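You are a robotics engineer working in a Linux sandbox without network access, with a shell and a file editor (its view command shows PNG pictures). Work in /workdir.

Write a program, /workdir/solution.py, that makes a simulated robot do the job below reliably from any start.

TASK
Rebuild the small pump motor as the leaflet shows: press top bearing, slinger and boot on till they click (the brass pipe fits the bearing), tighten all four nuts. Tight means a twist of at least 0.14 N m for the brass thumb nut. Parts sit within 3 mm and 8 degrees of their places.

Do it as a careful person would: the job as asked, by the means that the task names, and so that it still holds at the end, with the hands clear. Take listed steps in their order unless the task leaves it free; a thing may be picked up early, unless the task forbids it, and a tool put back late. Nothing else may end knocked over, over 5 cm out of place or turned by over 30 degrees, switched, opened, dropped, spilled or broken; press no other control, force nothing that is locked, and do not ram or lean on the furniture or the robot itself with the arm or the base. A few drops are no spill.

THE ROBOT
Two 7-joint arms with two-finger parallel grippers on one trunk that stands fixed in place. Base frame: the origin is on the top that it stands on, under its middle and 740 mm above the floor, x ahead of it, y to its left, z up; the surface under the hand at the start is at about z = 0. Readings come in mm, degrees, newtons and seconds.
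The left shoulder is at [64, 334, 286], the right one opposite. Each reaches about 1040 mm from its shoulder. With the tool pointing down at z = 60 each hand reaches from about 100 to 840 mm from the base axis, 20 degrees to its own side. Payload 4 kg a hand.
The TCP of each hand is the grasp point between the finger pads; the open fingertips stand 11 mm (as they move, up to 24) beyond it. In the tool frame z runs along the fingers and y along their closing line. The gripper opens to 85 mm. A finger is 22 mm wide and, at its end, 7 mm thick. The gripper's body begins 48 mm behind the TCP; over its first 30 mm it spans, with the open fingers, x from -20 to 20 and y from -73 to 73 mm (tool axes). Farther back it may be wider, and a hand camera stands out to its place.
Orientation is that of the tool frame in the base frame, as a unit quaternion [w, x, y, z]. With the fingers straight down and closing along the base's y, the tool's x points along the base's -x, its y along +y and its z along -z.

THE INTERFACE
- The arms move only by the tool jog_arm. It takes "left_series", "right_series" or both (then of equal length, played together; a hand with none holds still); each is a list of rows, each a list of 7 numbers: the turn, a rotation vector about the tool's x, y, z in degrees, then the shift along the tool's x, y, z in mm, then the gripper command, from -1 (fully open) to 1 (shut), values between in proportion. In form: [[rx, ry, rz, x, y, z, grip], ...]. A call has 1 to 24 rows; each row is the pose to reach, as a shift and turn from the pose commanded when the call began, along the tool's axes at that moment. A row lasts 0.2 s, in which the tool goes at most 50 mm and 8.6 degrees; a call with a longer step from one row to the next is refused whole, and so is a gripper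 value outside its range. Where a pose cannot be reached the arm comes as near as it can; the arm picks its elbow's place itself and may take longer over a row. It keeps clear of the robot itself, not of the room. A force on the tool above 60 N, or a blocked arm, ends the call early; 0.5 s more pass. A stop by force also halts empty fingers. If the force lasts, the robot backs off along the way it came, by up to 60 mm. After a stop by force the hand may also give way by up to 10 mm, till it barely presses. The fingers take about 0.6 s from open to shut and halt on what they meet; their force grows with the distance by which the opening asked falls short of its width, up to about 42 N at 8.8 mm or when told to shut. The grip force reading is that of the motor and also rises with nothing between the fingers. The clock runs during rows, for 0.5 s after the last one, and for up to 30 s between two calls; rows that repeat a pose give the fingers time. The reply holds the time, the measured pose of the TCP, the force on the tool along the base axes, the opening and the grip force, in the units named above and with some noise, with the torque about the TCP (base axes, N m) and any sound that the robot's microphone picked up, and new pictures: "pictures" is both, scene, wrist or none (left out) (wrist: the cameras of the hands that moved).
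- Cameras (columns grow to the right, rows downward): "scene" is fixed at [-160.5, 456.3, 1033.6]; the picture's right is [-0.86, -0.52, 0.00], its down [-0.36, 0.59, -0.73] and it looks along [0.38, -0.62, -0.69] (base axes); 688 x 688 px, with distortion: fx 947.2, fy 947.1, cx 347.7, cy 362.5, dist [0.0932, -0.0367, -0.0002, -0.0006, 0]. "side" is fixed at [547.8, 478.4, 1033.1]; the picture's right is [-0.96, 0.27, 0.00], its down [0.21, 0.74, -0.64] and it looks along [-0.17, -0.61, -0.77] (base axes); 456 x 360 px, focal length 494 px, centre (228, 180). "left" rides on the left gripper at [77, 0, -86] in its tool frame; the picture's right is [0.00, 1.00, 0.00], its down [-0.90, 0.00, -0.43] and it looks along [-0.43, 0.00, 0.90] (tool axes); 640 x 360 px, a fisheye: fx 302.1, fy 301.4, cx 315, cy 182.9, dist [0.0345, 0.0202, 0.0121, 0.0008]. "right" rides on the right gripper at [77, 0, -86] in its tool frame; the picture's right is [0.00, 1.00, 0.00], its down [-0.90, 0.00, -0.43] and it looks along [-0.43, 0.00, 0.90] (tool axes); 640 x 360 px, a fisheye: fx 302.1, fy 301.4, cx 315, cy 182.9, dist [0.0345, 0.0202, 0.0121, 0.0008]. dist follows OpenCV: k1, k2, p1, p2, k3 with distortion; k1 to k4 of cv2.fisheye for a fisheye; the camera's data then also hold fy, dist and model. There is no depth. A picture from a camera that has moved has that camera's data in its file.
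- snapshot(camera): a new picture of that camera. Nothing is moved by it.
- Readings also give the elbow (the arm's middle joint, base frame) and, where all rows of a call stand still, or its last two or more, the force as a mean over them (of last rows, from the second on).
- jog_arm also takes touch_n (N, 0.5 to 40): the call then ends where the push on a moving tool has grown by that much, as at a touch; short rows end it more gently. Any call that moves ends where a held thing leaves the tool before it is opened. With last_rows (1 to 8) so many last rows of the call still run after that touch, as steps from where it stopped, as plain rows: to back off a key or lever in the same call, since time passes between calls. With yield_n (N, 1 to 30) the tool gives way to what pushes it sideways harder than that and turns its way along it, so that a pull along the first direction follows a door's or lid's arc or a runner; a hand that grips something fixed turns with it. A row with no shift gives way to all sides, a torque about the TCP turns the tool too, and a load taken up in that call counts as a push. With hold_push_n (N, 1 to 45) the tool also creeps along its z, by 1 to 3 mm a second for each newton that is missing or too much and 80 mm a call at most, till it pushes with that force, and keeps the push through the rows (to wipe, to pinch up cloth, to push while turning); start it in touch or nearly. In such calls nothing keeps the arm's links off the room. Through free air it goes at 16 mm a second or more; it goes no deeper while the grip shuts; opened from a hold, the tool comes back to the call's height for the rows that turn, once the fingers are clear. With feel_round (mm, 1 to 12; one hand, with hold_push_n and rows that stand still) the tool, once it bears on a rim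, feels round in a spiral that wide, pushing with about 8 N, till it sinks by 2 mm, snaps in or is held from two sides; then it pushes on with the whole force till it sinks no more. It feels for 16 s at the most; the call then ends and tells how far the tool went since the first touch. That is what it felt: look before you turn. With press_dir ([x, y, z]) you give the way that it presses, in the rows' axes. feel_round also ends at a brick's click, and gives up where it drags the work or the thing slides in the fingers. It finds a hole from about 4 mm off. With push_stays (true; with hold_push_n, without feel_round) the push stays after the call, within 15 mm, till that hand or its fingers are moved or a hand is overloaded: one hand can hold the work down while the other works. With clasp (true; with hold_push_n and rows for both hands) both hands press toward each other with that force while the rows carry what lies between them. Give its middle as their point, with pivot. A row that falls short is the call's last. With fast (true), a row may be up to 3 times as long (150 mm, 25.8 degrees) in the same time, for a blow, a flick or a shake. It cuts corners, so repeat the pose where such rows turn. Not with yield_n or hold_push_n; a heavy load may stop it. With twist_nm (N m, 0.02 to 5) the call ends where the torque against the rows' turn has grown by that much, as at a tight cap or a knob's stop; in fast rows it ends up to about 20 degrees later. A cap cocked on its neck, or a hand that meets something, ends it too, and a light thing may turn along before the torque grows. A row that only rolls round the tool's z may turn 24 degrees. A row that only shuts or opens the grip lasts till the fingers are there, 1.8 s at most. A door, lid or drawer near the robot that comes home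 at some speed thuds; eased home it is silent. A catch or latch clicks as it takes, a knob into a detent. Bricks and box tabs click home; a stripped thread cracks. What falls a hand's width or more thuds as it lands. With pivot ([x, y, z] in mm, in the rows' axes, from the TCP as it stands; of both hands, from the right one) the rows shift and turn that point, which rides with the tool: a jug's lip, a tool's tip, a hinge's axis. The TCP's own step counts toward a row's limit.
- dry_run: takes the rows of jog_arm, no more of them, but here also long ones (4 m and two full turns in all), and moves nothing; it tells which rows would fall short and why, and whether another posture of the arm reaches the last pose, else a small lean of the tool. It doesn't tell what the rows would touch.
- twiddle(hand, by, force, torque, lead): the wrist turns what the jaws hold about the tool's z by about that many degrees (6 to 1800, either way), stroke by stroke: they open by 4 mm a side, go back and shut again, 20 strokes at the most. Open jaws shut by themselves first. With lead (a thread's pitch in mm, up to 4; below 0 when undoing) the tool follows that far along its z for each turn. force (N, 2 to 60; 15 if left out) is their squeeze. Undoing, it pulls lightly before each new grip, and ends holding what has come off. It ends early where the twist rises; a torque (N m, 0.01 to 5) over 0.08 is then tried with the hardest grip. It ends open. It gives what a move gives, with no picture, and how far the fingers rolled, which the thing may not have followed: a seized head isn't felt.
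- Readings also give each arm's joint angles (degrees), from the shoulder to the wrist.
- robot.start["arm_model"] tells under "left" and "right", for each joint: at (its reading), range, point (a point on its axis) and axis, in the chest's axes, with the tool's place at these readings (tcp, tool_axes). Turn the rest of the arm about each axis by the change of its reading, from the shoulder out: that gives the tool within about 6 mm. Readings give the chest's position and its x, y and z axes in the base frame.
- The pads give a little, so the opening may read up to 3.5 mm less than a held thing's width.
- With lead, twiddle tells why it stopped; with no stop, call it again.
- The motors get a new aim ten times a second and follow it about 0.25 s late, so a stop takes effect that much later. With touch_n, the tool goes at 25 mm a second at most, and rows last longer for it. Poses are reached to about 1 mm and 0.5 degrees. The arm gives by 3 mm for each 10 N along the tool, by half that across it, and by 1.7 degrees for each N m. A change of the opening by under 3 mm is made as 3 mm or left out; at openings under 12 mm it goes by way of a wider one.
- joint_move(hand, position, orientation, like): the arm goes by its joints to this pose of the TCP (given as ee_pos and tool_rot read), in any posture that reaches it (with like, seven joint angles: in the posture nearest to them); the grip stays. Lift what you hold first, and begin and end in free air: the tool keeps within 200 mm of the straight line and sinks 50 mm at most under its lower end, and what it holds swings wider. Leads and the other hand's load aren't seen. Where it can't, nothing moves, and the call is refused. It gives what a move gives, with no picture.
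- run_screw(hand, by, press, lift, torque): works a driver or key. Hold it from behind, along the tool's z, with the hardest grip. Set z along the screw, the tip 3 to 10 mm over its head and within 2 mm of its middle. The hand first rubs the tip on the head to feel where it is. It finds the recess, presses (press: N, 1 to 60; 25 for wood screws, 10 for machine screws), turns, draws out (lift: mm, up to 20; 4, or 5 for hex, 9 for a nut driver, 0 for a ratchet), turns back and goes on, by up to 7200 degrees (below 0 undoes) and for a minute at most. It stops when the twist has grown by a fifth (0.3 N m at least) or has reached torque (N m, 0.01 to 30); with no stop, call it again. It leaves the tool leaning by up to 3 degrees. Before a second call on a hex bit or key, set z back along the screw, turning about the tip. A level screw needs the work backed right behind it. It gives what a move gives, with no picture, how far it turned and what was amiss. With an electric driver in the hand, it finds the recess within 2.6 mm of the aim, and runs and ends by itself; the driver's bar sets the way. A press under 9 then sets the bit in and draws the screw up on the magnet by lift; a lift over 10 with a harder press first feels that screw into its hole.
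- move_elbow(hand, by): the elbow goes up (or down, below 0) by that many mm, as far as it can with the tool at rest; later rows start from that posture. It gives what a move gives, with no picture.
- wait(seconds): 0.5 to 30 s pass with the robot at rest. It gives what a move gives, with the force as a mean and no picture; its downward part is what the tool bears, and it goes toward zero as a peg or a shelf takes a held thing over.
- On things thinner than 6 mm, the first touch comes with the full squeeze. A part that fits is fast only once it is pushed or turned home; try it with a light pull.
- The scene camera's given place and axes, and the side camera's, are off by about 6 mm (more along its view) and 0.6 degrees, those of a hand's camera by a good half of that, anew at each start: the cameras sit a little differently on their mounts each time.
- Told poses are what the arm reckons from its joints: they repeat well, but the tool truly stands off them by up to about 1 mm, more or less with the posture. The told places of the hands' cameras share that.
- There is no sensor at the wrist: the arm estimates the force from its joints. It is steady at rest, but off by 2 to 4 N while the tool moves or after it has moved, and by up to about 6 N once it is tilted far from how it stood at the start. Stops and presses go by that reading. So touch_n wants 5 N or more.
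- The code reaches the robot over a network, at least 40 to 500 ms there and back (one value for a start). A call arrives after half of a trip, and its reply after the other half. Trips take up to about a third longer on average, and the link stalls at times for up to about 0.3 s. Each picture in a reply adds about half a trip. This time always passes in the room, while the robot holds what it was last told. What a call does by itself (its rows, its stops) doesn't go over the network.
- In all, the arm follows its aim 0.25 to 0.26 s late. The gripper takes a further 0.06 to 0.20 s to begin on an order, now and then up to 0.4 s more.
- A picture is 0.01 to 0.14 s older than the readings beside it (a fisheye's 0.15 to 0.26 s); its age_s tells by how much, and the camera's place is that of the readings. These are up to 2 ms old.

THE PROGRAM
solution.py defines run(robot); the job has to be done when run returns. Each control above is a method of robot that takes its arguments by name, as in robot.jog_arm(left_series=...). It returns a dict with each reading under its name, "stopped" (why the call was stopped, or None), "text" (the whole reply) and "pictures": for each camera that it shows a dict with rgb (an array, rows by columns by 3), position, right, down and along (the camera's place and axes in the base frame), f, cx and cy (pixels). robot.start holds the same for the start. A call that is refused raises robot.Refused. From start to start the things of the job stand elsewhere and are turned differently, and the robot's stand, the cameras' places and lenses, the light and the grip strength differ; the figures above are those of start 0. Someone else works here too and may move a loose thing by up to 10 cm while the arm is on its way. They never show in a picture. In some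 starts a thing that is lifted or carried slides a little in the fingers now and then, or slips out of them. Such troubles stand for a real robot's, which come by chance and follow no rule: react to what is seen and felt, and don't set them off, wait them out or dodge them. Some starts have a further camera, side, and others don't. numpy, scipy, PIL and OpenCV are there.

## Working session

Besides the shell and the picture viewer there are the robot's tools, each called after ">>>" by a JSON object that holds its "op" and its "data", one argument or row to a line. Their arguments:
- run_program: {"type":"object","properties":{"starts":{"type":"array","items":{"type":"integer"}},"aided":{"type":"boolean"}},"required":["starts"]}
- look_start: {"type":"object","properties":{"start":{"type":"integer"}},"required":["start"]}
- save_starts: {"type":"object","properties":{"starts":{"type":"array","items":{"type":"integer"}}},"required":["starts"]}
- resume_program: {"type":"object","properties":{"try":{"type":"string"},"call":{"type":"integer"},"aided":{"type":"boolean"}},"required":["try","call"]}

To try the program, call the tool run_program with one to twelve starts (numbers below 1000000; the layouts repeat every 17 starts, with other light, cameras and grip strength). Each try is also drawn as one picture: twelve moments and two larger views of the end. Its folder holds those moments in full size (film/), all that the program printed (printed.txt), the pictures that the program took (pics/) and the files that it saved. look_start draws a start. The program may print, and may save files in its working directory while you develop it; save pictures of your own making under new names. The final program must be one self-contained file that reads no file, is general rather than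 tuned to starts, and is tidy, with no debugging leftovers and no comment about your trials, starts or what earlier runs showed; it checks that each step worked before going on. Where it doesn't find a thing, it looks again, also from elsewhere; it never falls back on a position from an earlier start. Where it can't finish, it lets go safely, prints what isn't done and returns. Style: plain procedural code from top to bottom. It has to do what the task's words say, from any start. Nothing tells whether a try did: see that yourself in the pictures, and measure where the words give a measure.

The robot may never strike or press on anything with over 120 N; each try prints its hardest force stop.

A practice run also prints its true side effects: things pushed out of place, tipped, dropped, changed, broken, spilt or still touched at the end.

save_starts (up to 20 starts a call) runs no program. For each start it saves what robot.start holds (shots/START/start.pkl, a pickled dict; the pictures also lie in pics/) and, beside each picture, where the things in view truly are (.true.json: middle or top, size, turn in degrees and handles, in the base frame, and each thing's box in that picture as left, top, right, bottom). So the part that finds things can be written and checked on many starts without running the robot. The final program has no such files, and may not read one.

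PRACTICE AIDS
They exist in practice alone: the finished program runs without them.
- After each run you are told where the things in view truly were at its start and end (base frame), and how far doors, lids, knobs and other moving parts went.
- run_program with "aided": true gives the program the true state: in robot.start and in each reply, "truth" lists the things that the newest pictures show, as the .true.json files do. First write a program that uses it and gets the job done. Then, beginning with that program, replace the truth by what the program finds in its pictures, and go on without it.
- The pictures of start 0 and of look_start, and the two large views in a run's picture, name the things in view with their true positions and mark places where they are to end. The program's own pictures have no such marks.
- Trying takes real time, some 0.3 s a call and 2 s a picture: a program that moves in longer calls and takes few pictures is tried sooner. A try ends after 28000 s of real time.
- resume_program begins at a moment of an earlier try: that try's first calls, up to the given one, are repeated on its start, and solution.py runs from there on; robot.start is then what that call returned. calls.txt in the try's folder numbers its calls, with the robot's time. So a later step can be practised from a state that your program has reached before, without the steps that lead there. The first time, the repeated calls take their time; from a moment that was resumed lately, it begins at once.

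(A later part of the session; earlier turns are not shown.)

```bash
cd /workdir && cat dev/src/70_fit.py dev/src/90_main.py
```

```text
# ---------------------------------------------------------------- fitting parts

def lower_onto(xy, entry, seat, heading):
    """Lowers the held part over a point of the jig, from its entry height until its foot is at its seat."""
    def at(z):
        return holding_at(on_jig(*xy, z), heading)

    travel(at(entry + 20))
    for count in range(3):
        gauge(look(at(entry + 20), step=15), 1.5)
        move(at(entry + 6))
        sink(at(seat - 2))
        if count and depth() > seat + 2.5:
            jog(here(), hold=3, hold_push_n=8, feel_round=3)
            sink(np.r_[here()[:2], at(seat - 2)[2:]])
        log('foot', (held_foot() - on_jig(*xy)).round(1).tolist(), 'seat', seat)
        if depth() < seat + 2.5:
            return
        move(raised(here(), entry + 6 - depth()), step=10)
    raise Trouble('the %s does not go down to its seat' % S.held.kind)


def inspect(kind, xy, seat, heading):
    """Looks from above at a part's place on the jig. Returns whether the part sits there."""
    pose = np.array([*on_jig(*xy, max(seat + height_of(kind) + 60, 135 + 60 * ('rotor' in S.fitted))), heading, 0])
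    if np.linalg.norm(pose[:2] - here()[:2]) < 6:
        move(raised(here(), pose[2] - here()[2]), step=25)
    else:
        travel(pose)
    cam, heights, scores = look(pose, width=max(S.width, 45)), np.arange(-8, 26, 2), []
    if kind == 'spring':
        return edge_score(cam, circle(*on_jig(0, 0, 23), 11.8), disc_grid(1, 0.5)).max() > 0.25
    inner, outer, _, top, colour = SHAPES[kind][kind == 'fan']
    for z in seat + heights:
        origin = on_jig(*xy, z)
        edges = part_outline(kind, cam.eye - origin)
        edges = in_view(cam, placed(edges[edges[:, 2] > height_of(kind) - (5 if kind == 'fan' else 25)], origin, np.eye(3)))
        scores.append(edge_score(cam, edges, disc_grid(1.5, 0.5)).max())
    score = np.array(scores)[abs(heights) <= 2].max()
    face = in_view(cam, circle(*on_jig(*xy, seat + top), (inner + outer) / 2))[:, :3]
    like = shifted(cam, likeness(cam, colour), face, disc_grid(1.5, 0.5)).mean(1).max()
    log('inspect', kind, round(score, 2), round(max(scores), 2), heights[np.argmax(scores)], like)
    if kind in ('rotor', 'fan', 'sleeve', 'bearing', 'bell') and seat + height_of(kind) > 100:
        find_tip(cam)
    return score * like > (0.23 if kind == 'spacer' else 0.15) and score > 0.85 * max(scores)


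def find_tip(cam):
    """Measures where the tip of the shaft is; it leans a little until the end bell is on."""
    origin, shifts = on_jig(0, 0, SHAFT_TOP - height_of('rotor')), disc_grid(5, 0.5)
    edges = part_outline('rotor', cam.eye - origin)
    edges = edges[edges[:, 2] > 112]
    scores = edge_score(cam, placed(edges, origin, np.eye(3)), shifts)
    x, share = fit_edges(lambda x: [(cam, placed(edges, origin + x, np.eye(3)))], shifts[scores.argmax()], [2, 2, 0.3])
    log('tip', x.round(2).tolist(), share, scores.max())
    if share > 0.3:
        S.tip = x[:2] @ spin(S.jig_yaw)[:2, :2]


def shift_by(shift):
    """Shifts the pose that the hand is told to hold, whatever it bears on."""
    count = min(20, math.ceil(np.linalg.norm(shift)))
    grip_order = float(np.clip(1 - S.width / 42.5, -1, 1))
    rows = [[0, 0, 0, *(shift @ S.aim_axes * min(1, (i + 1) / count)).tolist(), grip_order] for i in range(count + 2)]
    return call('jog_arm', right_series=rows, pictures='none')


def push_home():
    """Pushes down, harder step by step, until a click is heard. The hand leans in to make up for the arm's give."""
    start, clicked, count = here(), False, 0
    step = 3.5 * np.r_[-0.16 * unit(bearing_of(start[:2] - S.base) + 10), -1]
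    while not clicked and count < 10 and S.reply['right_ft_force'][2] < 36:
        clicked, count = 'snap' in str(shift_by(step).get('heard')), count + 1
    shift_by(-count * step)
    return clicked


def press_top(xy, top, heading):
    """Presses with the shut fingertips on what stands at a point of the jig. Returns whether it clicked."""
    pose = np.array([*on_jig(*xy, top + fingertip(0)), heading, 0])
    if np.linalg.norm(pose[:2] - here()[:2]) > 6 or abs(wrap(heading - here()[3])) > 20:
        travel(raised(pose, 25))
    move(raised(pose, 25))
    move(raised(pose, 6), width=0, hold=3)
    jog(raised(pose, -6), step=1, touch_n=5)
    log('touch', tool()[0][2] - fingertip(0) - S.bench, 'expected', top)
    clicked = abs(here()[2] - pose[2]) < 4 and push_home()
    move(raised(here(), 35), step=10)
    return clicked


def hand_pose_over(rotor):
    """A pose from which a bearing can be slid onto the rotor where it stands on the bench, or None."""
    room = free_room([rotor])
    for heading in sorted(range(-150, 151, 15), key=abs):
        low = raised(grasp_pose(resting('bearing', rotor.xy), heading, 0), 85)
        if hand_gap(room, low[:3], tool_axes(heading, 0), 30) > 12 and reachable(low, raised(low, 100)):
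            return low
    return None


def is_tight(rotor):
    """Tries the held bearing lightly on the rotor's shaft: a press fit stops at its seat, a plain one slides past."""
    pose = hand_pose_over(rotor)
    if pose is None:
        raise Trouble('there is no room over the rotor')

    def at(z):
        return holding_at(np.array([*rotor.xy, S.bench + z]), pose[3])

    travel(at(185))
    cam = look(at(185))
    gauge(cam, 1.5)
    blank_out(cam, load_points(cam.tcp, cam.tool))
    if not pinpoint(cam, rotor):
        raise Trouble('the rotor is no longer where it was')
    move(at(170))
    move(at(142), step=15)
    sink(at(88))
    reached = depth()
    log('dry fit', reached)
    move(at(150), step=8)
    if reached > 99:
        raise Trouble('the bearing does not go onto the shaft')
    return reached > 91.5


def fetch_plain_bearing():
    """The two bearings look alike, but only one is a press fit on the shaft. This takes the other."""
    if not any(p.tight for p in S.loose):
        rotor = standing('rotor')
        if hand_pose_over(rotor) is None:
            take(rotor)
            rotor = set_aside()
        fetch('bearing')
        S.held.part.tight = is_tight(rotor)
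        if not S.held.part.tight:
            return
        set_aside()
    fetch('bearing')


def screw(degrees):
    """Turns the nut between the fingers by that much, or until it is tight. Returns how far, and whether it is."""
    rolled, tight, S.held = 0, False, None
    for _ in range(8):
        if tight or rolled > degrees - 20:
            break
        reply = call('twiddle', hand='right', by=min(degrees - rolled, 1800), lead=PITCH, torque=0.2)
        rolled, tight = rolled + reply['fingers rolled'], 'torque asked' in str(reply['stopped'])
    S.width = opening()
    return rolled, tight


def stud_heading(stud):
    return wrap(bearing_of(stud) + 90, 180)


# ---------------------------------------------------------------- the steps of the leaflet

def fit(kind, xy, entry, release, seat, heading=0):
    """Fits a part at a point of the jig (the shaft's tip if None): lowers it, lets go, and checks where it sits."""
    xy = S.tip if xy is None else xy
    if not (kind in missing() and inspect(kind, xy, seat, heading)):
        if kind == 'bearing' and kind not in S.fitted:
            fetch_plain_bearing()
        else:
            fetch(kind)
        turn = {'stator': wrap(180 + S.jig_yaw - held_yaw(0)), 'bell': wrap(S.jig_yaw - held_yaw(0), 90)}.get(kind, heading)
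        lower_onto(xy, entry, release, turn)
        if kind == 'nut':
            screw(1500)
        else:
            if kind == 'slinger' and push_home():
                S.clicked.append(kind)
            let_go()
        if not inspect(kind, xy, seat, here()[3]):
            raise Trouble('the %s does not sit in its place' % kind)
    S.fitted.append(kind)


def clear_the_jig():
    """Moves those parts away from the jig that the hand could not take, or would brush, as the motor grows."""
    room = free_room(S.loose, finished=True)
    for part in list(S.loose):
        distance = np.linalg.norm(part.xy - S.jig[:2])
        if part.kind not in ('spring', 'stator', 'pipe') and distance < 170 and any(part is p for p in S.loose):
            if part.kind == 'rotor' and distance < 125 or not can_take(part, room):
                take(part)
                set_aside()


def set_pipe_on():
    """Stands the pipe on the top bearing."""
    take(standing('pipe'))
    heading = next((h for h in sorted(range(-150, 151, 30), key=abs)
                    if reachable(*(holding_at(on_jig(0, 0, z), h) for z in (125, 180)))), 0)
    lower_onto(S.tip, SHAFT_TOP, 125.7, heading)
    S.pipe = SimpleNamespace(held=S.held, pose=here())
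    let_go()
    move(hover_pose(S.pipe.held.part, here()))


def press_bearing():
    if not press_top(S.tip, 190, 0):
        raise Trouble('the top bearing did not click')


def put_pipe_back():
    """Takes the pipe off the shaft, or from where it has strayed to, and stands it as it stood."""
    if S.pipe:
        held, pose = S.pipe.held, raised(S.pipe.pose, -1.2)
        travel(hover_pose(held.part, pose), held.width + 13)
        move(backed(pose, 22), hold=2)
        move(pose, step=4, touch_n=9)
        close_on(held.part)
        S.held, S.pipe = held, None
        move(raised(here(), 50), step=10)
    else:
        pipe = standing('pipe')
        if np.linalg.norm(pipe.xy - S.home) < 20:
            return
        take(pipe)
    room, same = free_room(), -held_yaw(0)
    for turn, shift in itertools.product(sorted(range(-170, 181, 10), key=abs), sorted(disc_grid(20, 10), key=np.linalg.norm)):
        pose = landing(S.home + shift[:2], same + turn, held_lean())[0]
        axes = tool_axes(*pose[3:])
        if min(hand_gap(room, pose[:3], axes, 32), gap(room, load_points(pose[:3], axes))) > 0 and reachable(pose, raised(pose, 30)):
            return put_down(S.home + shift[:2], same + turn, held_lean())
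    raise Trouble('there is no room to put the pipe back')


def tighten_nuts():
    """Tightens the nuts crosswise, round after round, until none of them turns any more."""
    firm = 0
    for stud in [STUDS[i] for i in (0, 2, 1, 3)] * 4:
        pose = raised(grasp_pose(resting('nut', on_jig(*stud)[:2]), stud_heading(stud), 0), 120.5)
        travel(raised(pose, 45), 2 * GRIPS['nut'][0] + 11)
        move(raised(pose, 14))
        move(pose, step=4, touch_n=9)
        rolled, tight = screw(3000)
        if not (inspect('nut', stud, 120, here()[3]) and tight):
            raise Trouble('a nut does not tighten')
        firm = firm + 1 if rolled < 25 else 1
        if firm == 4:
            return
    raise Trouble('the nuts keep turning')


def press_slinger():
    """Presses the slinger once more where it has not clicked yet."""
    if 'slinger' not in S.clicked:
        slinger = resting('slinger', S.jig[:2])
        pose = raised(grasp_pose(slinger, 0, 0), 131.5)
        travel(raised(pose, 45), 28)
        move(pose, step=4, touch_n=9)
        close_on(slinger)
        clicked = push_home()
        grip(28)
        move(raised(here(), 50), step=15)
        if not clicked:
            raise Trouble('the slinger did not click')


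def press_boot():
    if not press_top(CUP, 83.5, 90):
        raise Trouble('the boot did not click')


# Each step: what it does, its function and that function's arguments.
STEPS = [
    ('clear the room round the jig', clear_the_jig),
    ('fit the wave spring', fit, 'spring', (0, 0), 27, 26, 14),
    ('fit the bottom bearing', fit, 'bearing', (0, 0), 27, 24.5, 22),
    ('fit the stator', fit, 'stator', (0, 0), STUD_TOP, 22, 22),
    ('fit the rotor', fit, 'rotor', (0, 0), 106, 22, 22),
    ('fit the fan', fit, 'fan', None, SHAFT_TOP, 76, 76),
    ('fit the sleeve', fit, 'sleeve', None, SHAFT_TOP, 103.5, 103.5),
    ('fit the top bearing', fit, 'bearing', None, SHAFT_TOP, 117, 116.7),
    ('set the pipe on the top bearing', set_pipe_on),
    ('press the top bearing on', press_bearing),
    ('put the pipe back', put_pipe_back),
    ('fit the end bell', fit, 'bell', (0, 0), SHAFT_TOP, 98, 98),
    *[('fit spacer %d' % (i + 1), fit, 'spacer', stud, STUD_TOP, 110, 110, stud_heading(stud)) for i, stud in enumerate(STUDS)],
    *[('run on nut %d' % (i + 1), fit, 'nut', stud, STUD_TOP, 124.8, 121.5, stud_heading(stud)) for i, stud in enumerate(STUDS)],
    ('tighten the nuts', tighten_nuts),
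    ('fit the slinger', fit, 'slinger', None, SHAFT_TOP, 131.5, 130.5),
    ('press the slinger on', press_slinger),
    ('fit the capacitor', fit, 'capacitor', CUP, 32, 12, 12, 90),
    ('fit the boot', fit, 'boot', CUP, 76, 62.7, 62.7, 90),
    ('press the boot on', press_boot),
]


def get_clear():
    """Lifts the hand straight out of whatever it was at, and puts down what it holds."""
    if not S.held:
        grip(min(85, opening() + 8))
    low = min(load_points(*tool())[:, 2].min(), here()[2] - 25) - S.bench
    over_jig = np.linalg.norm(here()[:2] - S.jig[:2]) < 110
    rise = (SHAFT_TOP + 15 if over_jig else 70) - low
    if rise > 0 and jog(raised(here(), rise), step=5, touch_n=15) and S.held:
        let_go()
        jog(raised(here(), rise), step=5, touch_n=15)
    if S.held:
        set_aside()


def attempt(step, *arguments):
    """Does a step. After a trouble it gets clear, looks the bench over anew and tries again."""
    S.refused = []
    for count in range(8):
        try:
            if count:
                get_clear()
                survey([])
            return step(*arguments)
        except (Trouble, ArithmeticError, LookupError, ValueError, cv2.error) as trouble:
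            print('Trouble: %s.' % trouble)
            log('TROUBLE', trouble, '' if isinstance(trouble, Trouble) else 'BUG ' + traceback.format_exc())
    raise Trouble('eight tries failed')


def run(robot):
    vars(S).update(robot=robot, reply=robot.start, mount=np.zeros(6), heights=None, bare=None, wall=-999, held=None,
                   pipe=None, home=None, width=85, centres=[], loose=[], let_down=[], refused=[], fitted=[], clicked=[],
                   tip=np.zeros(2))
    S.aim, S.aim_axes = tool()
    read_arm(robot.start)
    steps = list(STEPS)
    try:
        if not restore(steps):  #DBG
         survey(find_jig())
        while steps:
            checkpoint(len(STEPS) - len(steps), steps[0][0])  #DBG
            attempt(*steps[0][1:])
            steps.pop(0)
    except Trouble as trouble:
        print('Stopped: %s. Not done: %s.' % (trouble, '; '.join(step[0] for step in steps)))
    try:
        if S.heights is not None:
            get_clear()
            view_from([*(S.jig[:2] + [0, -60]), 300, 0, 0])
    except Trouble as trouble:
        print('The hand could not be drawn clear: %s.' % trouble)
    if not steps:
        print('The motor is rebuilt.')
```

```bash
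cd /workdir && cat dev/exp3.py; cat dev/ev.sh; dev/ev.sh 028_start13 0 260 | head -70
```

```text
# experiment: drops injected on the way to the jig
_lower = lower_onto; RNG = []; ONCE = set(); DROP = [None]
class Stuck(Exception): pass
def motor_views(kind):
    TAG[0] = 'motor %s %d' % (kind, len(ONCE)); room = free_room(); seen = []
    for side in range(0, 360, 60):
        for z in (185, 230):
            poses = [np.array([*(S.jig[:2] + 110 * unit(side) - 40 * unit(side + t)), z, side + t, 0]) for t in (90, -90)]
            poses = [p for p in sorted(poses, key=lambda p: abs(wrap(p[3] - here()[3]))) if hand_gap(room, p[:3], tool_axes(*p[3:]), 85) > 10 and reachable(p)]
            if poses and view_from(poses[0]):
                seen += [t for t in S.reply.get('truth') or [] if kind in t['name']]; break
    TAG[0] = 'after'
def lower_onto(xy, entry, seat, heading):
    if not RNG: RNG.append(np.random.default_rng(int(abs(S.mount[0]) * 1e4)))
    rng = RNG[0]; kind = S.held.kind; key = len(S.fitted), kind; first = key not in ONCE; ONCE.add(key)
    if S.reply['time_s'] > 2100: raise Done
    if not first or kind in ('stator', 'spring') or rng.random() > (0.3 if kind in ('bearing', 'bell') and 'stator' not in S.fitted else 0.6):
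        return _lower(xy, entry, seat, heading)
    goal = holding_at(on_jig(*xy, max(entry + 20, 180 if 'rotor' in S.fitted else 150) + rng.uniform(0, 35)), heading)
    d = np.r_[unit(bearing_of(goal[:2] - here()[:2])), 0, 0, 0]
    back = rng.uniform(0, 70) if rng.random() < 0.65 else rng.uniform(80, 200)
    p = goal - back * d
    try: travel(p - 20 * d)
    except NoWay: return _lower(xy, entry, seat, heading)
    speed = min(18, 4 + back / 3)
    move(p - speed * d)
    w = min(85, opening() + 10); S.held = None; S.width = w
    rows = [[0, 0, 0, *((d[:3] * speed * (i + 1)) @ S.aim_axes).tolist(), 1. if i < 1 else float(1 - w / 42.5)] for i in range(3)]
    call('jog_arm', right_series=rows + rows[-1:] * 6, pictures='none')
    log('INJECT', kind, 'at', (p[:2] - S.jig[:2]).round(), 'z', round(p[2]), 'fitted', len(S.fitted))
    move(raised(here(), max(0, 230 - here()[2])))
    view_from([*(S.jig[:2] + [-45, 0]), 260, 0, 0])
    known = [q.xy for q in S.loose if q.kind == kind] + [on_jig(*s)[:2] for s in STUDS[:S.fitted.count(kind)] if kind in ('nut', 'spacer')] + [S.jig[:2]] * (kind == 'bearing' and kind in S.fitted and 'stator' not in S.fitted)
    ts = [t for t in S.reply.get('truth') or [] if kind in t['name'] and all(np.linalg.norm(t['centre'][:2] - k) > 6 for k in known) and not (kind == 'bearing' and 24 < t['centre'][2] < 29)]
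    for t in ts: log('LANDED', kind, (t['centre'] - S.jig).round(), 'tilt', t['tilt'], 'yaw', t['yaw'], t['foot_top_z'])
    DROP[0] = kind
    if any(t['foot_top_z'][0] > 4 and np.linalg.norm(t['centre'][:2] - on_jig(*xy)[:2]) > 3 for t in ts): raise Stuck
    raise Trouble('injected drop of the ' + kind)
def screw(degrees):
    let_go(); return 0, True
_inspect = inspect
def inspect(kind, xy, seat, heading):
    return _inspect(kind, xy, 127.5 if kind == 'nut' else seat, heading) or (kind == 'nut' and DROP[0] != 'nut')
_take = take
def take(part):
    _take(part); DROP[0] = None
def attempt(step, *arguments):
    S.refused = []
    if step is tighten_nuts or step in (press_bearing, put_pipe_back) and not S.pipe or step in (press_slinger, press_boot): return
    try:
        for count in range(4):
            try:
                if count:
                    get_clear(); survey([])
                return step(*arguments)
            except (Trouble, ArithmeticError, LookupError, ValueError, cv2.error) as trouble:
                log('TROUBLE', trouble, '' if isinstance(trouble, Trouble) else 'BUG ' + traceback.format_exc())
                if 'was not found' in str(trouble): break
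    except Stuck: pass
    kind = arguments[0] if step is fit else 'pipe'
    log('GIVEN UP', kind)
    try:
        get_clear(); motor_views(kind)
    except Trouble as trouble: log('TROUBLE', trouble)
    if step is fit: S.fitted.append(kind)
    if kind in ('rotor', 'bell'): raise Done
    if kind == 'pipe': SHAPES['pipe0'] = None; del SHAPES['pipe0']; S.fitted.append('pipe')
    if kind == 'bearing' and S.fitted.count(kind) == 2: SKIP.append(1)
SKIP = []
_attempt = attempt
def attempt(step, *arguments):
    if SKIP and step in (set_pipe_on, press_bearing, put_pipe_back): return
    return _attempt(step, *arguments)
#!/bin/bash
# ev.sh RUN : the events of a run
for f in /workdir/runs/$1*/log.txt; do echo "== $f"; grep -E "INJECT|LANDED|TROUBLE|GIVEN|study|search|REFUSED|\] found|set aside|\] take|Error" $f | sed -E 's/np.float64//g; s/^\[([0-9]+) [0-9/]+\] +/\1 /; s/ +/ /g; s/(found [0-9]+ of [0-9]+).*/\1/' | awk -v n=${2:-0} '/INJECT|TROUBLE/{p=1} p' | cut -c1-${3:-170}; done
== /workdir/runs/028_start13/log.txt
53 TROUBLE the bearing slipped out of the fingers 
66 found 19 of 19
66 search bearing [([198.0, -188.0], 0, (0.23)), ([211.0, 293.0], 44, (0.16)), ([534.0, 115.0], 90, (0.02)), ([-98.0, 439.0], 49, (0.01))]
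76 study bearing [ 197.8 -188.4] 3 [([197.3, -188.4], 0, 0, (0.38), (4.64)), ([194.9, -187.4], 90, 200, (0.1), (1.19)), ([194.9, -187.4], 90, 200, (0.1), (1.19))]
76 search fan [([211.0, -252.0], 0, (0.29)), ([211.0, -252.0], 0, (0.29)), ([-97.0, 153.0], 48, (0.09)), ([-97.0, -117.0], 50, (0.06)), ([551.0, 124.0], 0, (0.0))]
83 study fan [ 210.9 -251.7] 2 [([209.9, -251.7], 0, 0, (0.26), (2.46)), ([209.8, -251.7], 180, 0, (0.12), (1.19)), ([200.0, -245.4], 90, 325, (0.1), (1.03))]
83 take bearing [108.3 104.3 27.6 0. 0. ] 42
114 take stator [ 0. -183.4 70.1 403.5 30. ] 85
120 set aside stator [180.1 179.1 70.9 7.6 30.3]
121 TROUBLE the stator slipped out of the fingers 
135 found 18 of 18
135 search stator [([-14.0, -192.0], 0, (0.31)), ([127.0, -437.0], 90, (0.13)), ([519.0, -436.0], 90, (0.12)), ([-73.0, -434.0], 90, (0.07)), ([385.0, -438.0], 90, (0.04))]
139 study stator [ -14.4 -192.4] 1 [([-14.9, -191.4], 0, 0, (0.26), (2.48)), ([-14.9, -191.4], 180, 0, (0.18), (1.74)), ([-37.9, -201.5], 90, 292, (0.1), (0.82))]
143 take stator [ -14.3 -191.6 68.9 339.5 -20. ] 85
143 take stator [ -14.3 -191.5 69.5 344.5 -25. ] 85
143 take stator [ -14.3 -191.5 69.5 349.5 -25. ] 85
143 take stator [ -15.2 -191.6 70.8 219.5 -35. ] 85
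150 set aside stator [ 182.1 178.1 70.1 -182.5 -35. ]
162 take stator [180.3 178.3 67.9 359. 0. ] 85
177 take rotor [ 277.8 -163.3 126.5 0. 0. ] 22
187 INJECT rotor at [ -34. -148.] z 291 fitted 3
190 TROUBLE injected drop of the rotor 
203 found 17 of 17
203 search rotor [([302.0, -62.0], 0, (0.35)), ([-97.0, -369.0], 90, (0.12)), ([-99.0, -183.0], 90, (0.1)), ([-61.0, 380.0], 90, (0.06)), ([541.0, 105.0], 0, (0.0))]
209 study rotor [301.6 -61.9] 3 [([301.1, -62.9], 0, 0, (0.29), (4.02)), ([306.6, -62.4], 64, 348, (0.06), (0.79)), ([308.6, -57.9], 56, 2, (0.06), (0.76))]
209 take rotor [301.1 -62.9 126.5 0. 0. ] 22
224 take fan [ 211.9 -249.9 47.4 40. 15. ] 29.6
231 set aside fan [ 286.2 -119.7 47.8 55. 15. ]
240 take fan [ 285.3 -121.7 45.8 355. 0. ] 29.6
255 take sleeve [91. 37.6 28.2 20. 20. ] 27.6
264 set aside sleeve [199.1 179.2 28.4 9.9 20. ]
272 take sleeve [195.3 178.3 27.4 4.9 0. ] 27.6
281 INJECT sleeve at [-93. 76.] z 227 fitted 5
284 TROUBLE injected drop of the sleeve 
297 found 15 of 15
297 search sleeve [([240.0, 133.0], 0, (0.41)), ([420.0, 364.0], 41, (0.14)), ([537.0, 144.0], 90, (0.05)), ([-103.0, 442.0], 53, (0.03))]
306 study sleeve [240.5 133. ] 3 [([241.6, 133.0], 0, 0, (0.51), (4.09)), ([241.1, 133.5], 90, 327, (0.21), (1.7)), ([241.1, 133.5], 90, 147, (0.21), (1.7))]
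306 take sleeve [241.6 133. 27.4 10. 0. ] 27.6
324 take bearing [ 196.9 -185.9 27.8 280. -15. ] 42
331 set aside bearing [ 270. -134. 27.9 -83.8 -15. ]
340 take bearing [ 270.3 -136.7 27.6 -3.8 0. ] 42
357 take pipe [443.6 -88.4 72.2 0. 0. ] 32.4
367 INJECT pipe at [ 9. -12.] z 287 fitted 7
370 TROUBLE injected drop of the pipe 
383 found 12 of 13
383 search pipe [([405.0, 31.0], 71, (0.2)), ([414.0, 389.0], 126, (0.15)), ([517.0, 131.0], 90, (0.11)), ([-97.0, 474.0], 40, (0.06))]
393 study pipe [405. 30.5] 3 [([402.5, 31.1], 73, 208, (0.16), (1.48)), ([415.9, 12.1], 90, 249, (0.09), (1.04)), ([416.1, 12.2], 90, 249, (0.09), (1.03))]
393 take pipe [381.4 15.9 31.9 328. 30. ] 81.82
401 set aside pipe [ 290.7 -123.5 34.8 143.9 30. ]
419 study pipe [ 270.3 -136.7] 3 [([273.0, -115.0], 90, 336, (0.36), (4.14)), ([263.0, -112.9], 143, 153, (0.09), (0.89)), ([263.5, -112.9], 145, 145, (0.09), (0.87))]
419 take pipe [ 303.6 -128.6 28. 516. -20. ] 32.8
427 set aside pipe [271.8 -97.6 28.3 169.2 -20. ]
447 study pipe [240.3 -91.7] 3 [([239.8, -94.3], 90, 349, (0.27), (3.18)), ([240.3, -94.4], 90, 165, (0.14), (1.65)), ([248.2, -84.7], 121, 322, (0.15), (1.38))]
447 take pipe [ 277.4 -101.6 26.4 349. 45. ] 32.8
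455 set aside pipe [ 391.4 -114.5 70.8 -26.7 -45. ]
471 study pipe [ 405.3 -121.7] 3 [([411.1, -122.7], 0, 0, (0.49), (5.11)), ([412.1, -123.3], 180, 0, (0.13), (1.36)), ([405.2, -130.2], 160, 46, (0.09), (0.86))]
471 take pipe [ 411.1 -122.7 72.2 355. 0. ] 32.4
508 TROUBLE something is in the way of the pipe 
509 set aside pipe [ 314.4 -121.5 70.6 2. -0.6]
516 TROUBLE something is in the way of the pipe 
517 set aside pipe [237. -92.6 74.2 15.3 -1.8]
540 found 13 of 13
540 search pipe [([238.0, -83.0], 0, (0.41)), ([238.0, -83.0], 0, (0.41)), ([414.0, 389.0], 126, (0.15)), ([517.0, 131.0], 90, (0.1)), ([-109.0, 429.0], 90, (0.04))]
548 study pipe [238.2 -82.7] 3 [([237.1, -82.7], 0, 0, (0.49), (5.14)), ([237.2, -81.7], 180, 0, (0.14), (1.46)), ([258.6, -67.6], 90, 215, (0.07), (0.76))]
548 take pipe [237.1 -82.7 72.2 0. 0. ] 32.4
562 take bell [ 305.9 -352.4 42.6 60. 5. ] 52
569 set aside bell [ 284.9 -121.6 38.5 108. 5. ]
579 take bell [ 285.3 -121.7 42.5 330.5 0. ] 52
589 INJECT bell at [-13. -56.] z 224 fitted 7
```

```bash
cd /workdir && dev/ev.sh 028_start13 0 260 | tail -n +71; dev/ev.sh 028_start16 0 240 | grep -v '] take\|^[0-9]* take\|found' | head -120
```

```text
592 LANDED bell [ -42. -133. 16.] tilt 180 yaw 22.0 [0.0, 32.0]
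592 TROUBLE injected drop of the bell 
605 found 11 of 13
605 search bell [([288.0, -61.0], 180, (0.15)), ([-35.0, -396.0], 90, (0.14)), ([-94.0, -190.0], 90, (0.07)), ([-93.0, 112.0], 125, (0.05))]
611 study bell [287.5 -60.9] 3 [([287.0, -63.2], 180, 0, (0.14), (1.65)), ([276.4, -52.6], 0, 0, (0.09), (1.11)), ([279.7, -80.3], 32, 321, (0.09), (0.98))]
611 study bell [ -35.3 -395.7] 0 []
611 search slinger [([357.0, -17.0], 0, (0.34)), ([356.0, -17.0], 0, (0.34)), ([380.0, 422.0], 78, (0.12)), ([362.0, 354.0], 49, (0.12)), ([281.0, 355.0], 56, (0.11))]
623 study slinger [356.5 -17.1] 3 [([356.9, -15.8], 0, 0, (0.33), (3.26)), ([357.4, -17.1], 180, 0, (0.16), (1.56)), ([354.4, -16.9], 120, 339, (0.16), (1.39))]
623 search capacitor [([218.0, -2.0], 90, (0.14)), ([316.0, -32.0], 60, (0.08)), ([239.0, -82.0], 67, (0.06)), ([307.0, -88.0], 60, (0.06)), ([562.0, 154.0], 0, (0.0))]
633 study capacitor [218.1 -1.7] 3 [([208.1, -1.7], 90, 184, (0.21), (2.35)), ([195.3, -1.3], 90, 359, (0.14), (1.55)), ([200.5, -1.2], 90, 0, (0.13), (1.47))]
645 found 11 of 13
645 search bell [([298.0, -63.0], 146, (0.23)), ([667.0, 189.0], 53, (0.17)), ([-35.0, -396.0], 90, (0.14)), ([-90.0, -144.0], 125, (0.06))]
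653 study bell [297.8 -62.9] 3 [([288.3, -65.2], 180, 0, (0.15), (1.74)), ([290.0, -65.4], 22, -4, (0.13), (1.37)), ([270.9, -64.7], 0, 0, (0.1), (1.28))]
657 study bell [666.8 188.8] 1 [([683.4, 189.3], 131, 182, (0.13), (0.82)), ([673.9, 209.7], 59, 144, (0.06), (0.42)), ([673.9, 209.9], 60, 144, (0.06), (0.4))]
659 TROUBLE the bell was not found 
659 GIVEN UP bell
== /workdir/runs/028_start16/log.txt
63 TROUBLE the fingers missed the bearing 
80 search bearing [([483.0, -203.0], 0, (0.66)), ([255.0, -7.0], 53, (0.14)), ([618.0, -75.0], 65, (0.08)), ([574.0, -154.0], 90, (0.02)), ([501.0, -237.0], 55, (0.01))]
89 study bearing [ 483.2 -203.3] 3 [([483.7, -203.3], 0, 0, (0.54), (6.57)), ([482.8, -203.3], 90, 316, (0.13), (1.58)), ([482.7, -203.3], 90, 316, (0.13), (1.58))]
107 set aside bearing [440.5 -61. 28.4 45.9 -0. ]
127 INJECT bearing at [ -2. -151.] z 194 fitted 1
130 LANDED bearing [ -1. -137. 5.] tilt 0 yaw -118.0 [0.0, 9.0]
130 TROUBLE injected drop of the bearing 
145 search bearing [([378.0, -367.0], 0, (0.5)), ([260.0, -7.0], 37, (0.15)), ([372.0, -145.0], 47, (0.03)), ([569.0, -169.0], 64, (0.02))]
155 study bearing [ 377.9 -367.3] 3 [([377.9, -367.3], 0, 0, (0.35), (4.29)), ([376.9, -367.8], 90, 282, (0.09), (1.07)), ([377.0, -367.8], 90, 284, (0.09), (1.07))]
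182 set aside stator [ 305. -466. 68.1 41.9 4.8]
247 set aside sleeve [ 411.1 -362.5 27.4 -26.4 10. ]
300 INJECT pipe at [ -64. -142.] z 273 fitted 7
303 TROUBLE injected drop of the pipe 
318 search pipe [([299.0, -342.0], 90, (0.27)), ([463.0, 88.0], 125, (0.13)), ([565.0, -162.0], 90, (0.12)), ([399.0, -495.0], 90, (0.07))]
326 study pipe [ 298.9 -342.2] 3 [([298.9, -342.7], 90, 139, (0.26), (3.1)), ([298.8, -360.1], 145, 17, (0.1), (0.99)), ([301.5, -364.3], 150, 30, (0.1), (0.96))]
334 set aside pipe [173.5 -8.7 27.7 -64.8 15. ]
351 study pipe [184.4 -31.3] 3 [([185.0, -30.7], 90, 115, (0.34), (4.03)), ([191.8, -19.2], 124, 144, (0.17), (1.56)), ([182.3, -46.1], 150, 336, (0.12), (1.22))]
351 REFUSED [153. 37.9 63.7 115. 45. ] [ 77. 60.2 -24.2 79.6 32.4 91.3 3.1] [ 37.2 15.4 -5. 137.9 3.1 26.7 145. ]
352 REFUSED [153. 37.9 63.7 115. 45. ] [ 77. 60.2 -24.2 79.6 32.4 91.3 3.1] [ 34.1 -3.2 -7. 122. -0.4 60.9 149. ]
353 REFUSED [153. 37.9 63.7 115. 45. ] [ 77. 60.2 -24.2 79.6 32.4 91.3 3.1] [ 50. 10.2 -1.9 133.4 0.7 36.4 78.2]
354 REFUSED [153. 37.9 63.7 115. 45. ] [ 77. 60.2 -24.2 79.6 32.4 91.3 3.1] [ 70.3 33.2 -24.6 98.9 17.2 51.6 41.8]
356 REFUSED [153. 37.9 63.7 115. 45. ] [ 77. 60.2 -24.2 79.6 32.4 91.3 3.1] [ 66.3 10.1 -2. 133.5 0.8 36.3 45.2]
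362 set aside pipe [466.5 -64.2 28. -69.3 20. ]
379 study pipe [454.4 -31.3] 3 [([453.3, -30.8], 90, 292, (0.32), (3.88)), ([453.9, -32.3], 90, 109, (0.16), (1.91)), ([467.5, -45.3], 156, 242, (0.1), (0.94))]
386 set aside pipe [279.9 -77.2 69.5 125.3 45. ]
402 study pipe [289.4 -91.3] 3 [([289.4, -90.3], 0, 0, (0.55), (5.72)), ([289.9, -91.3], 180, 0, (0.14), (1.52)), ([311.0, -104.8], 90, 142, (0.07), (0.82))]
480 set aside spacer [ 336.8 -421.4 27.5 6.5 10. ]
515 set aside spacer [ 358. -419.5 27.5 13.7 40. ]
548 set aside spacer [ 320.2 -436.5 27. 9.2 5. ]
599 set aside nut [ 349.4 -424.3 28.7 84.4 -15. ]
619 INJECT nut at [ 9. -99.] z 216 fitted 13
622 TROUBLE injected drop of the nut 
637 search nut [([449.0, -417.0], 90, (0.28)), ([472.0, 63.0], 41, (0.2)), ([379.0, -500.0], 90, (0.09)), ([585.0, -157.0], 106, (0.07))]
647 study nut [ 448.7 -416.6] 3 [([446.6, -413.5], 90, 303, (0.3), (2.85)), ([448.2, -416.4], 90, 117, (0.26), (2.38)), ([448.4, -416.4], 90, 117, (0.26), (2.37))]
655 set aside nut [ 214.3 -628.2 23.1 -169.4 -60. ]
673 study nut [ 199.4 -631.3] 3 [([203.3, -629.7], 0, 0, (0.41), (3.16)), ([203.1, -629.7], 157, 10, (0.27), (2.28)), ([203.1, -629.7], 159, 0, (0.26), (2.26))]
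700 INJECT nut at [-39. -31.] z 230 fitted 14
703 LANDED nut [-34. -36. 131.] tilt 0 yaw 12.0 [125.0, 138.0]
703 TROUBLE injected drop of the nut 
718 search nut [([472.0, 63.0], 55, (0.2)), ([379.0, -500.0], 90, (0.1)), ([361.0, -306.0], 67, (0.07)), ([606.0, -134.0], 90, (0.07))]
720 study nut [472.1 62.7] 1 [([473.4, 63.4], 51, 90, (0.22), (1.25)), ([472.9, 67.1], 131, 270, (0.19), (1.05)), ([473.4, 67.4], 131, 272, (0.19), (1.04))]
720 TROUBLE the hand has no room to take the nut 
736 TROUBLE the hand has no room to take the nut 
751 TROUBLE the hand has no room to take the nut 
751 GIVEN UP nut
764 TROUBLE the hand has no room to take the nut 
779 TROUBLE the hand has no room to take the nut 
794 TROUBLE the hand has no room to take the nut 
809 TROUBLE the hand has no room to take the nut 
809 GIVEN UP nut
834 INJECT slinger at [-10. 6.] z 222 fitted 16
837 TROUBLE injected drop of the slinger 
852 search slinger [([132.0, -59.0], 90, (0.27)), ([414.0, 55.0], 55, (0.13)), ([330.0, 56.0], 56, (0.11)), ([403.0, -291.0], 67, (0.05))]
857 study slinger [132. -59.3] 2 [([130.6, -59.3], 109, -6, (0.33), (2.4)), ([128.2, -59.8], 90, 206, (0.14), (1.23)), ([125.1, -58.3], 90, 176, (0.14), (1.22))]
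866 set aside slinger [ 230.2 -629.2 23.1 -173.7 -60. ]
883 study slinger [ 214.4 -631.3] 3 [([214.4, -631.3], 0, 0, (0.42), (4.15)), ([213.9, -629.6], 180, 0, (0.16), (1.63)), ([211.4, -628.2], 168, 166, (0.15), (1.29))]
```

```bash
cd /workdir && cat dev/v.py; cat dev/tr.sh; dev/tr.sh 028_start11 16 3 1 | cut -c1-230; grep -n "TRUTH" runs/028_start11/log.txt | cut -c1-170
```

```text
# offline loader: exec(open('dev/v.py').read())
import pickle,glob,json,sys,time,traceback
for _f in sorted(glob.glob('/workdir/dev/src/*.py')):
    if 'dbg' not in _f: exec(compile(open(_f).read(),_f,'exec'))
np.set_printoptions(suppress=True,precision=2,linewidth=170)
QUIET=False
def log(*a):
    if not QUIET: print(*a)
def load(p): return pickle.load(open(p,'rb'))
def grid(ims,n,path='v/a.png'):
    h=max(i.shape[0] for i in ims); w=max(i.shape[1] for i in ims)
    ims=[cv2.copyMakeBorder(np.ascontiguousarray(i),0,h-i.shape[0],0,w-i.shape[1],0) for i in ims]
    while len(ims)%n: ims.append(ims[0]*0)
    cv2.imwrite(path,np.vstack([np.hstack(ims[i:i+n]) for i in range(0,len(ims),n)])[...,::-1])
def truth(s): return json.load(open(f'/workdir/shots/{s%17}/pics/000_scene.true.json'))['things']
def crop(cam,centre,half,px=300,edges=None,found=None,gamma=0.7):
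    u=project(cam,np.array(centre,float)); k=px/(2*half*302/np.linalg.norm(np.array(centre)-cam.eye))
    M=np.array([[-k,0,px/2+k*u[0]],[0,-k,px/2+k*u[1]]])
    im=cv2.warpAffine((255*(cam.rgb/255.)**gamma).astype(np.uint8),M,(px,px),flags=cv2.INTER_CUBIC)
    if edges is not None:
        for i,p in enumerate(project(cam,edges[:,:3])):
            good=found is None or (np.linalg.norm(p-found[1][i])<0.7 and found[2][i]>0.2)
            cv2.circle(im,tuple(np.round(M@[*p,1]).astype(int).tolist()),1 if px>=250 else 0,(255,0,255) if good else (0,255,255),-1)
    return im
def show(i,centre,half,px=300):
    cam,edges=S.dbg[0][i]; return crop(cam,centre,half,px,edges,S.dbg[1][i])
def pic(run,n):
    v=load(glob.glob(f'/workdir/runs/{run}*/p{n:03d}.pkl')[0]); S.mount=v['mount']; S.held=v['held']; S.jig=v['jig']; S.jig_yaw=v['jig_yaw']; S.bench=0 if v['jig'] is None else v['jig'][2]
    cam=hand_view(v,v['tcp'],v['R'],v['width']); cam.v=v; return cam
def zoom(run,ns,box=(215,100,415,330),k=1.6,cols=4,gamma=0.7):
    grid([cv2.resize((255*(pic(run,n).rgb[box[1]:box[3],box[0]:box[2]]/255.)**gamma).astype(np.uint8),None,fx=k,fy=k,interpolation=cv2.INTER_CUBIC) for n in ns],cols)
#!/bin/bash
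# tr.sh RUN [before] [after] [max]: log round troubles
f=$(ls -d /workdir/runs/$1|head -1)/log.txt
echo "--- $1"; grep -v -E "   fit |picture" $f | grep -m${4:-9} -B${2:-6} -A${3:-0} TROUBLE | sed -E 's/^\[([0-9]+) [0-9/]+\] +/\1 /; s/ +/ /g' | cut -c1-200
--- 028_start11
97 jog_a {'touch_n': 9} [ 246.4 -106.5 27. -1.9 -0. ] w 41.5 g0 F [-0.3 -0.1 2. ] 
98 jog_a [ 246.3 -106.3 27.5 -1.9 -0. ] w 30.1 g28 F [-0.6 -0.6 1.6] 
98 gauge bearing 0.74 [-0.52, 0.89, 0.0, -0.0] 0.79
98 held truly off by [ 0.2 -1.2 -0.5] tilt 1 told tilt 0.2
99 jog_a [ 246. -106.4 58.3 -1.9 -0. ] w 30.1 g28 F [-0.5 0.5 -1.8] 
99 travel [ 246.5 -106.4 209.9 0. -0. ] [[246.0, -106.0, 58.0], [246.0, -106.0, 210.0]]
100 joint [ 246.6 -106.7 209.7 0. -0. ] w 30.1 g28 F [-0.6 0.8 -1.8] 
101 jog_a [ 247.7 -107.6 209.7 0. -0. ] w 30.1 g28 F [-0.8 1.1 -1.7] 
102 jog_a [ 287.5 -144.5 209.6 0. -0. ] w 39.7 g0 F [-1.4 1.1 -0.4] heard: thud
102 TRUTH small ball bearing [277.0, -122.0, 5.0] yaw 96.0 tilt 0 [0.0, 9.0]
102 INJECT bearing at [-119. 113.] z 210 fitted 1
103 jog_a [ 287.2 -144.9 230.2 0. -0. ] w 40.0 g0 F [-0.3 0.1 -0.5] 
103 travel [ 335.4 -232.7 260. 0. 0. ] [[288.0, -144.0, 230.0], [335.0, -233.0, 260.0]]
104 joint [ 335.3 -232.7 259.7 0. -0. ] w 39.7 g0 F [-0.4 1.2 0.4] 
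105 jog_a [ 335.2 -232.6 259.7 0. -0. ] w 85.2 g0 F [-0.3 1.3 0.3] 
105 LANDED bearing [-103. 111. 5.] tilt 0 yaw 96.0 [0.0, 9.0]
105 TROUBLE injected drop of the bearing 
106 jog_a [ 335.2 -232.6 259.7 0. -0. ] w 85.2 g0 F [-0.4 1.3 0.4] 
106 travel [ 440.4 -202.7 300. 0. 0. ] [[335.0, -233.0, 260.0], [440.0, -203.0, 300.0]]
107 joint [ 440.7 -202.8 299.8 0. -0. ] w 85.2 g0 F [-1.3 -0.2 0.6] 
68:[38 98/158]     TRUTH wave spring [380.0, -233.0, 18.0] yaw 149.0 tilt 0 [14.0, 22.0]
100:[54 122/200]     TRUTH small ball bearing [246.0, -107.0, 5.0] yaw 125.0 tilt 0 [0.0, 9.0]
144:[77 164/269]     TRUTH small ball bearing [350.0, -363.0, 5.0] yaw -97.0 tilt 0 [0.0, 9.0]
192:[102 208/320]     TRUTH small ball bearing [277.0, -122.0, 5.0] yaw 96.0 tilt 0 [0.0, 9.0]
274:[142 297/443]     TRUTH small ball bearing [380.0, -232.0, 27.0] yaw 100.0 tilt 0 [22.0, 31.0]
362:[186 406/576]     TRUTH small stator [379.0, -232.0, 62.0] yaw -90.0 tilt 0 [22.0, 102.0]
386:[197 430/605]     TRUTH small rotor [356.0, -378.0, 18.0] yaw 131.0 tilt 90 [-6.0, 43.0]
387:[197 430/605]     TRUTH stud spacer [157.0, -522.0, 7.0] yaw -172.0 tilt 90 [0.0, 14.0]
388:[197 430/605]     TRUTH small capacitor [82.0, -526.0, 13.0] yaw 141.0 tilt 90 [-2.0, 27.0]
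```

```bash
cd /workdir && awk '/^\[49[0-9] |^\[5[01][0-9] |^\[52[0-5] /' runs/028_start13/log.txt | cut -c1-220; grep -n "TRUTH" runs/028_start13/log.txt | cut -c1-170; cat runs/028_start13/printed.txt | tail -20; ls runs/028_start13 | grep -v pkl
```

```text
[490 1104/1769]     jog_a  [331.   68.2 213.8   0.    0. ] w 0.0 g33 F [-0.3 -2.7  6.4] 
[491 1106/1778]     jog_a  [331.5  68.7 213.7   0.    0. ] w 0.0 g31 F [-0.5 -3.4 13.5] 
[492 1108/1789]     jog_a  [331.1  68.4 213.6   0.    0. ] w 0.0 g31 F [ 0.  -3.6 18.5] 
[493 1109/1796]     jog_a  [331.4  69.  212.7   0.    0. ] w 0.0 g31 F [-1.2 -4.5 23.1]  heard: snap
[494 1113/1816]     jog_a  [331.   68.5 213.7   0.    0. ] w 0.0 g33 F [ 0.4 -3.3 -0.1] 
[495 1114/1818]     jog_a  [331.3  68.3 249.6   0.    0. ] w 0.0 g33 F [ 1.8 -2.7  0.2] 
[495 1114/1818] === step 10 after call 495 put the pipe back
[495 1114/1818] travel [329.8  68.7 244.8   0.   -0.6] [[331.0, 69.0, 249.0], [330.0, 69.0, 245.0]]
[496 1115/1819]     joint  [329.8  68.5 244.8   0.   -0.6] w 0.0 g33 F [ 0.8 -2.1  2.3] 
[497 1117/1821]     jog_a  [330.4  69.  218.8   0.   -0.6] w 34.8 g0 F [ 0.4 -3.6  1.8] 
[498 1118/1823]     jog_a {'touch_n': 9} [330.3  69.  196.2   0.   -0.6] w 34.8 g0 F [ 0.9 -3.   2.5] 
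[499 1120/1828]     jog_a  [330.1  68.5 197.4   0.   -0.6] w 21.6 g41 F [ 0.9 -2.6  3.3] 
[499 1120/1828]     picture 135 10
[500 1122/1832]     jog_a  [330.7  68.9 246.3   0.   -0.6] w 21.6 g36 F [ 1.6 -1.6 -0.2] 
[500 1122/1833] travel [442.8 -88.9 100.6  -5.   -0.6] [[330.0, 69.0, 291.0], [443.0, -89.0, 101.0]]
[501 1123/1835]     jog_a  [330.7  68.4 291.1   0.   -0.6] w 21.6 g41 F [ 1.6 -3.2 -0.4] 
[502 1125/1839]     joint  [442.6 -88.7 100.2  -5.   -0.6] w 21.6 g41 F [-0.5 -0.9  2.1] 
[503 1126/1843]     jog_a  [442.7 -88.4 100.7  -5.   -0.6] w 21.6 g41 F [-0.5 -0.9  2.1] 
[503 1126/1843]     picture 136 10
[503 1126/1843] gauge pipe 0.6 [2.57, -0.29, 3.35, -0.34] 0.27
[504 1127/1844]     jog_a  [442.9 -88.5  86.6  -5.   -0.6] w 21.6 g41 F [ 0.8 -1.8  1.5] 
[505 1128/1847]     jog_a {'touch_n': 7} [442.4 -89.1  78.4  -5.   -0.6] w 21.6 g41 F [ 1.6 -3.5  2.5] stopped in row 3 : TOUCH
[506 1130/1849]     jog_a {'touch_n': 5} [442.4 -89.1  78.4  -5.   -0.6] w 21.6 g41 F [ 1.7 -3.5  2.6] stopped in row 4 : TOUCH
[507 1131/1851]     jog_a {'touch_n': 7} [442.6 -88.9  78.3  -5.   -0.6] w 21.6 g41 F [ 2.  -3.   3.5] stopped in row 1 : TOUCH
[508 1133/1854]     jog_a {'touch_n': 5} [442.5 -88.9  78.3  -5.   -0.6] w 21.6 g41 F [ 2.1 -3.   3.5] stopped in row 5 : TOUCH
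[508 1133/1854] TROUBLE something is in the way of the pipe 
[509 1136/1860]     jog_a {'touch_n': 15} [442.8 -89.2 140.5  -5.   -0.6] w 21.6 g41 F [ 0.5 -3.1  1.2] 
[509 1136/1860] set aside pipe [ 314.4 -121.5   70.6    2.    -0.6]
[509 1136/1860] travel [ 314.4 -121.5  100.6    2.    -0.6] [[443.0, -89.0, 141.0], [314.0, -122.0, 171.0]]
[510 1138/1864]     joint  [ 313.9 -122.   171.3    2.    -0.6] w 21.6 g41 F [ 1.  -2.2  0.6] 
[511 1139/1865]     jog_a  [ 314.3 -121.6  100.3    2.    -0.6] w 21.6 g41 F [ 0.3 -3.1  0.5] 
[512 1140/1868]     jog_a  [ 314.4 -121.6  100.5    2.    -0.6] w 21.6 g41 F [ 0.2 -3.3  0.5] 
[512 1140/1868]     picture 137 10
[512 1140/1868] gauge pipe 0.66 [2.06, -0.26, 3.64, -1.14] 0.49
[513 1141/1870]     jog_a  [ 311.3 -122.2   90.2    2.    -1.8] w 21.6 g41 F [ 1.2 -1.7  1.1] 
[514 1142/1872]     jog_a {'touch_n': 7} [ 311.9 -121.8   78.2    2.    -1.8] w 21.6 g42 F [ 0.6 -2.5  3.9] stopped in row 3 : TOUCH
[515 1144/1875]     jog_a {'touch_n': 5} [ 311.8 -121.8   78.2    2.    -1.8] w 21.6 g41 F [ 0.6 -2.3  3.6] stopped in row 4 : TOUCH
[516 1145/1877]     jog_a {'touch_n': 5} [ 311.8 -121.8   78.2    2.    -1.8] w 21.6 g41 F [ 0.7 -2.4  3.6] stopped in row 4 : TOUCH
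[516 1145/1877] TROUBLE something is in the way of the pipe 
[517 1148/1882]     jog_a {'touch_n': 15} [ 311.1 -122.2  144.2    2.    -1.8] w 21.6 g41 F [-1.2 -3.3  0.8] 
[517 1148/1882] set aside pipe [237.  -92.6  74.2  15.3  -1.8]
[517 1148/1882] travel [237.  -92.6 104.2  15.3  -1.8] [[312.0, -122.0, 174.0], [237.0, -93.0, 174.0]]
[518 1149/1884]     jog_a  [ 311.3 -122.1  174.5    2.    -1.8] w 21.6 g41 F [ 0.7 -2.8  0.5] 
[519 1151/1886]     joint  [236.6 -92.9 173.6  15.3  -1.8] w 21.6 g41 F [ 2.2 -5.   2.1] 
[520 1152/1888]     jog_a  [237.2 -92.5 104.2  15.3  -1.8] w 21.6 g40 F [ 0.9 -3.3  1.7] 
[521 1153/1891]     jog_a  [237.1 -92.5 104.6  15.3  -1.8] w 21.6 g41 F [ 0.9 -3.1  2.1] 
[521 1153/1891]     picture 138 10
[521 1153/1891] gauge pipe 0.69 [-0.68, 0.03, 0.64, -0.03] 0.66
[522 1154/1893]     jog_a  [236.9 -92.6  90.4  15.3  -1.8] w 21.6 g41 F [ 0.9 -2.6  1.7] 
[523 1155/1895]     jog_a {'touch_n': 7} [237.7 -92.7  78.7  15.3  -1.8] w 21.6 g41 F [ 0.6 -2.6  2.1] 
[524 1156/1897]     jog_a {'touch_n': 5} [237.5 -92.7  78.3  15.3  -1.8] w 21.6 g40 F [ 0.7 -2.7  2.1] stopped in row 3 : TOUCH
[525 1157/1899]     jog_a {'touch_n': 5} [237.5 -92.7  78.3  15.3  -1.8] w 21.6 g41 F [ 0.5 -2.8  2.4] stopped in row 4 : TOUCH
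62:[33 79/132]     TRUTH wave spring [330.0, 68.0, 18.0] yaw -64.0 tilt 0 [14.0, 22.0]
102:[53 106/181]     TRUTH cooling fan [209.0, -252.0, 14.0] yaw -72.0 tilt 0 [0.0, 28.0]
103:[53 106/181]     TRUTH small ball bearing [197.0, -189.0, 5.0] yaw 68.0 tilt 177 [0.0, 11.0]
647:[330 800/1229]     TRUTH small ball bearing [330.0, 68.0, 26.0] yaw 134.0 tilt 0 [22.0, 31.0]
648:[330 800/1229]     TRUTH small stator [330.0, 69.0, 62.0] yaw -91.0 tilt 0 [22.0, 102.0]
649:[330 800/1229]     TRUTH small rotor [330.0, 68.0, 91.0] yaw -118.0 tilt 0 [22.0, 160.0]
650:[330 800/1229]     TRUTH cooling fan [330.0, 68.0, 90.0] yaw -49.0 tilt 0 [76.0, 104.0]
651:[330 800/1229]     TRUTH brass shaft sleeve [331.0, 68.0, 110.0] yaw 13.0 tilt 0 [104.0, 116.0]
652:[330 800/1229]     TRUTH small ball bearing [198.0, -189.0, 5.0] yaw 68.0 tilt 180 [0.0, 9.0]
670:[339 812/1249]     TRUTH small ball bearing [270.0, -137.0, 5.0] yaw 64.0 tilt 180 [0.0, 9.0]
700:[355 838/1298]     TRUTH small ball bearing [331.0, 68.0, 122.0] yaw 68.0 tilt 180 [117.0, 126.0]
1084:[578 1274/2088]     TRUTH small end bell [285.0, -122.0, 16.0] yaw -85.0 tilt 0 [0.0, 32.0]
1105:[589 1294/2116]     TRUTH small end bell [288.0, -65.0, 16.0] yaw 22.0 tilt 180 [0.0, 32.0]
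1106:[589 1294/2116]     TRUTH small capacitor [204.0, -2.0, 13.0] yaw -91.0 tilt 90 [-1.0, 26.0]
calls.txt
film
film.png
log.txt
pics
printed.txt
solution.py
```

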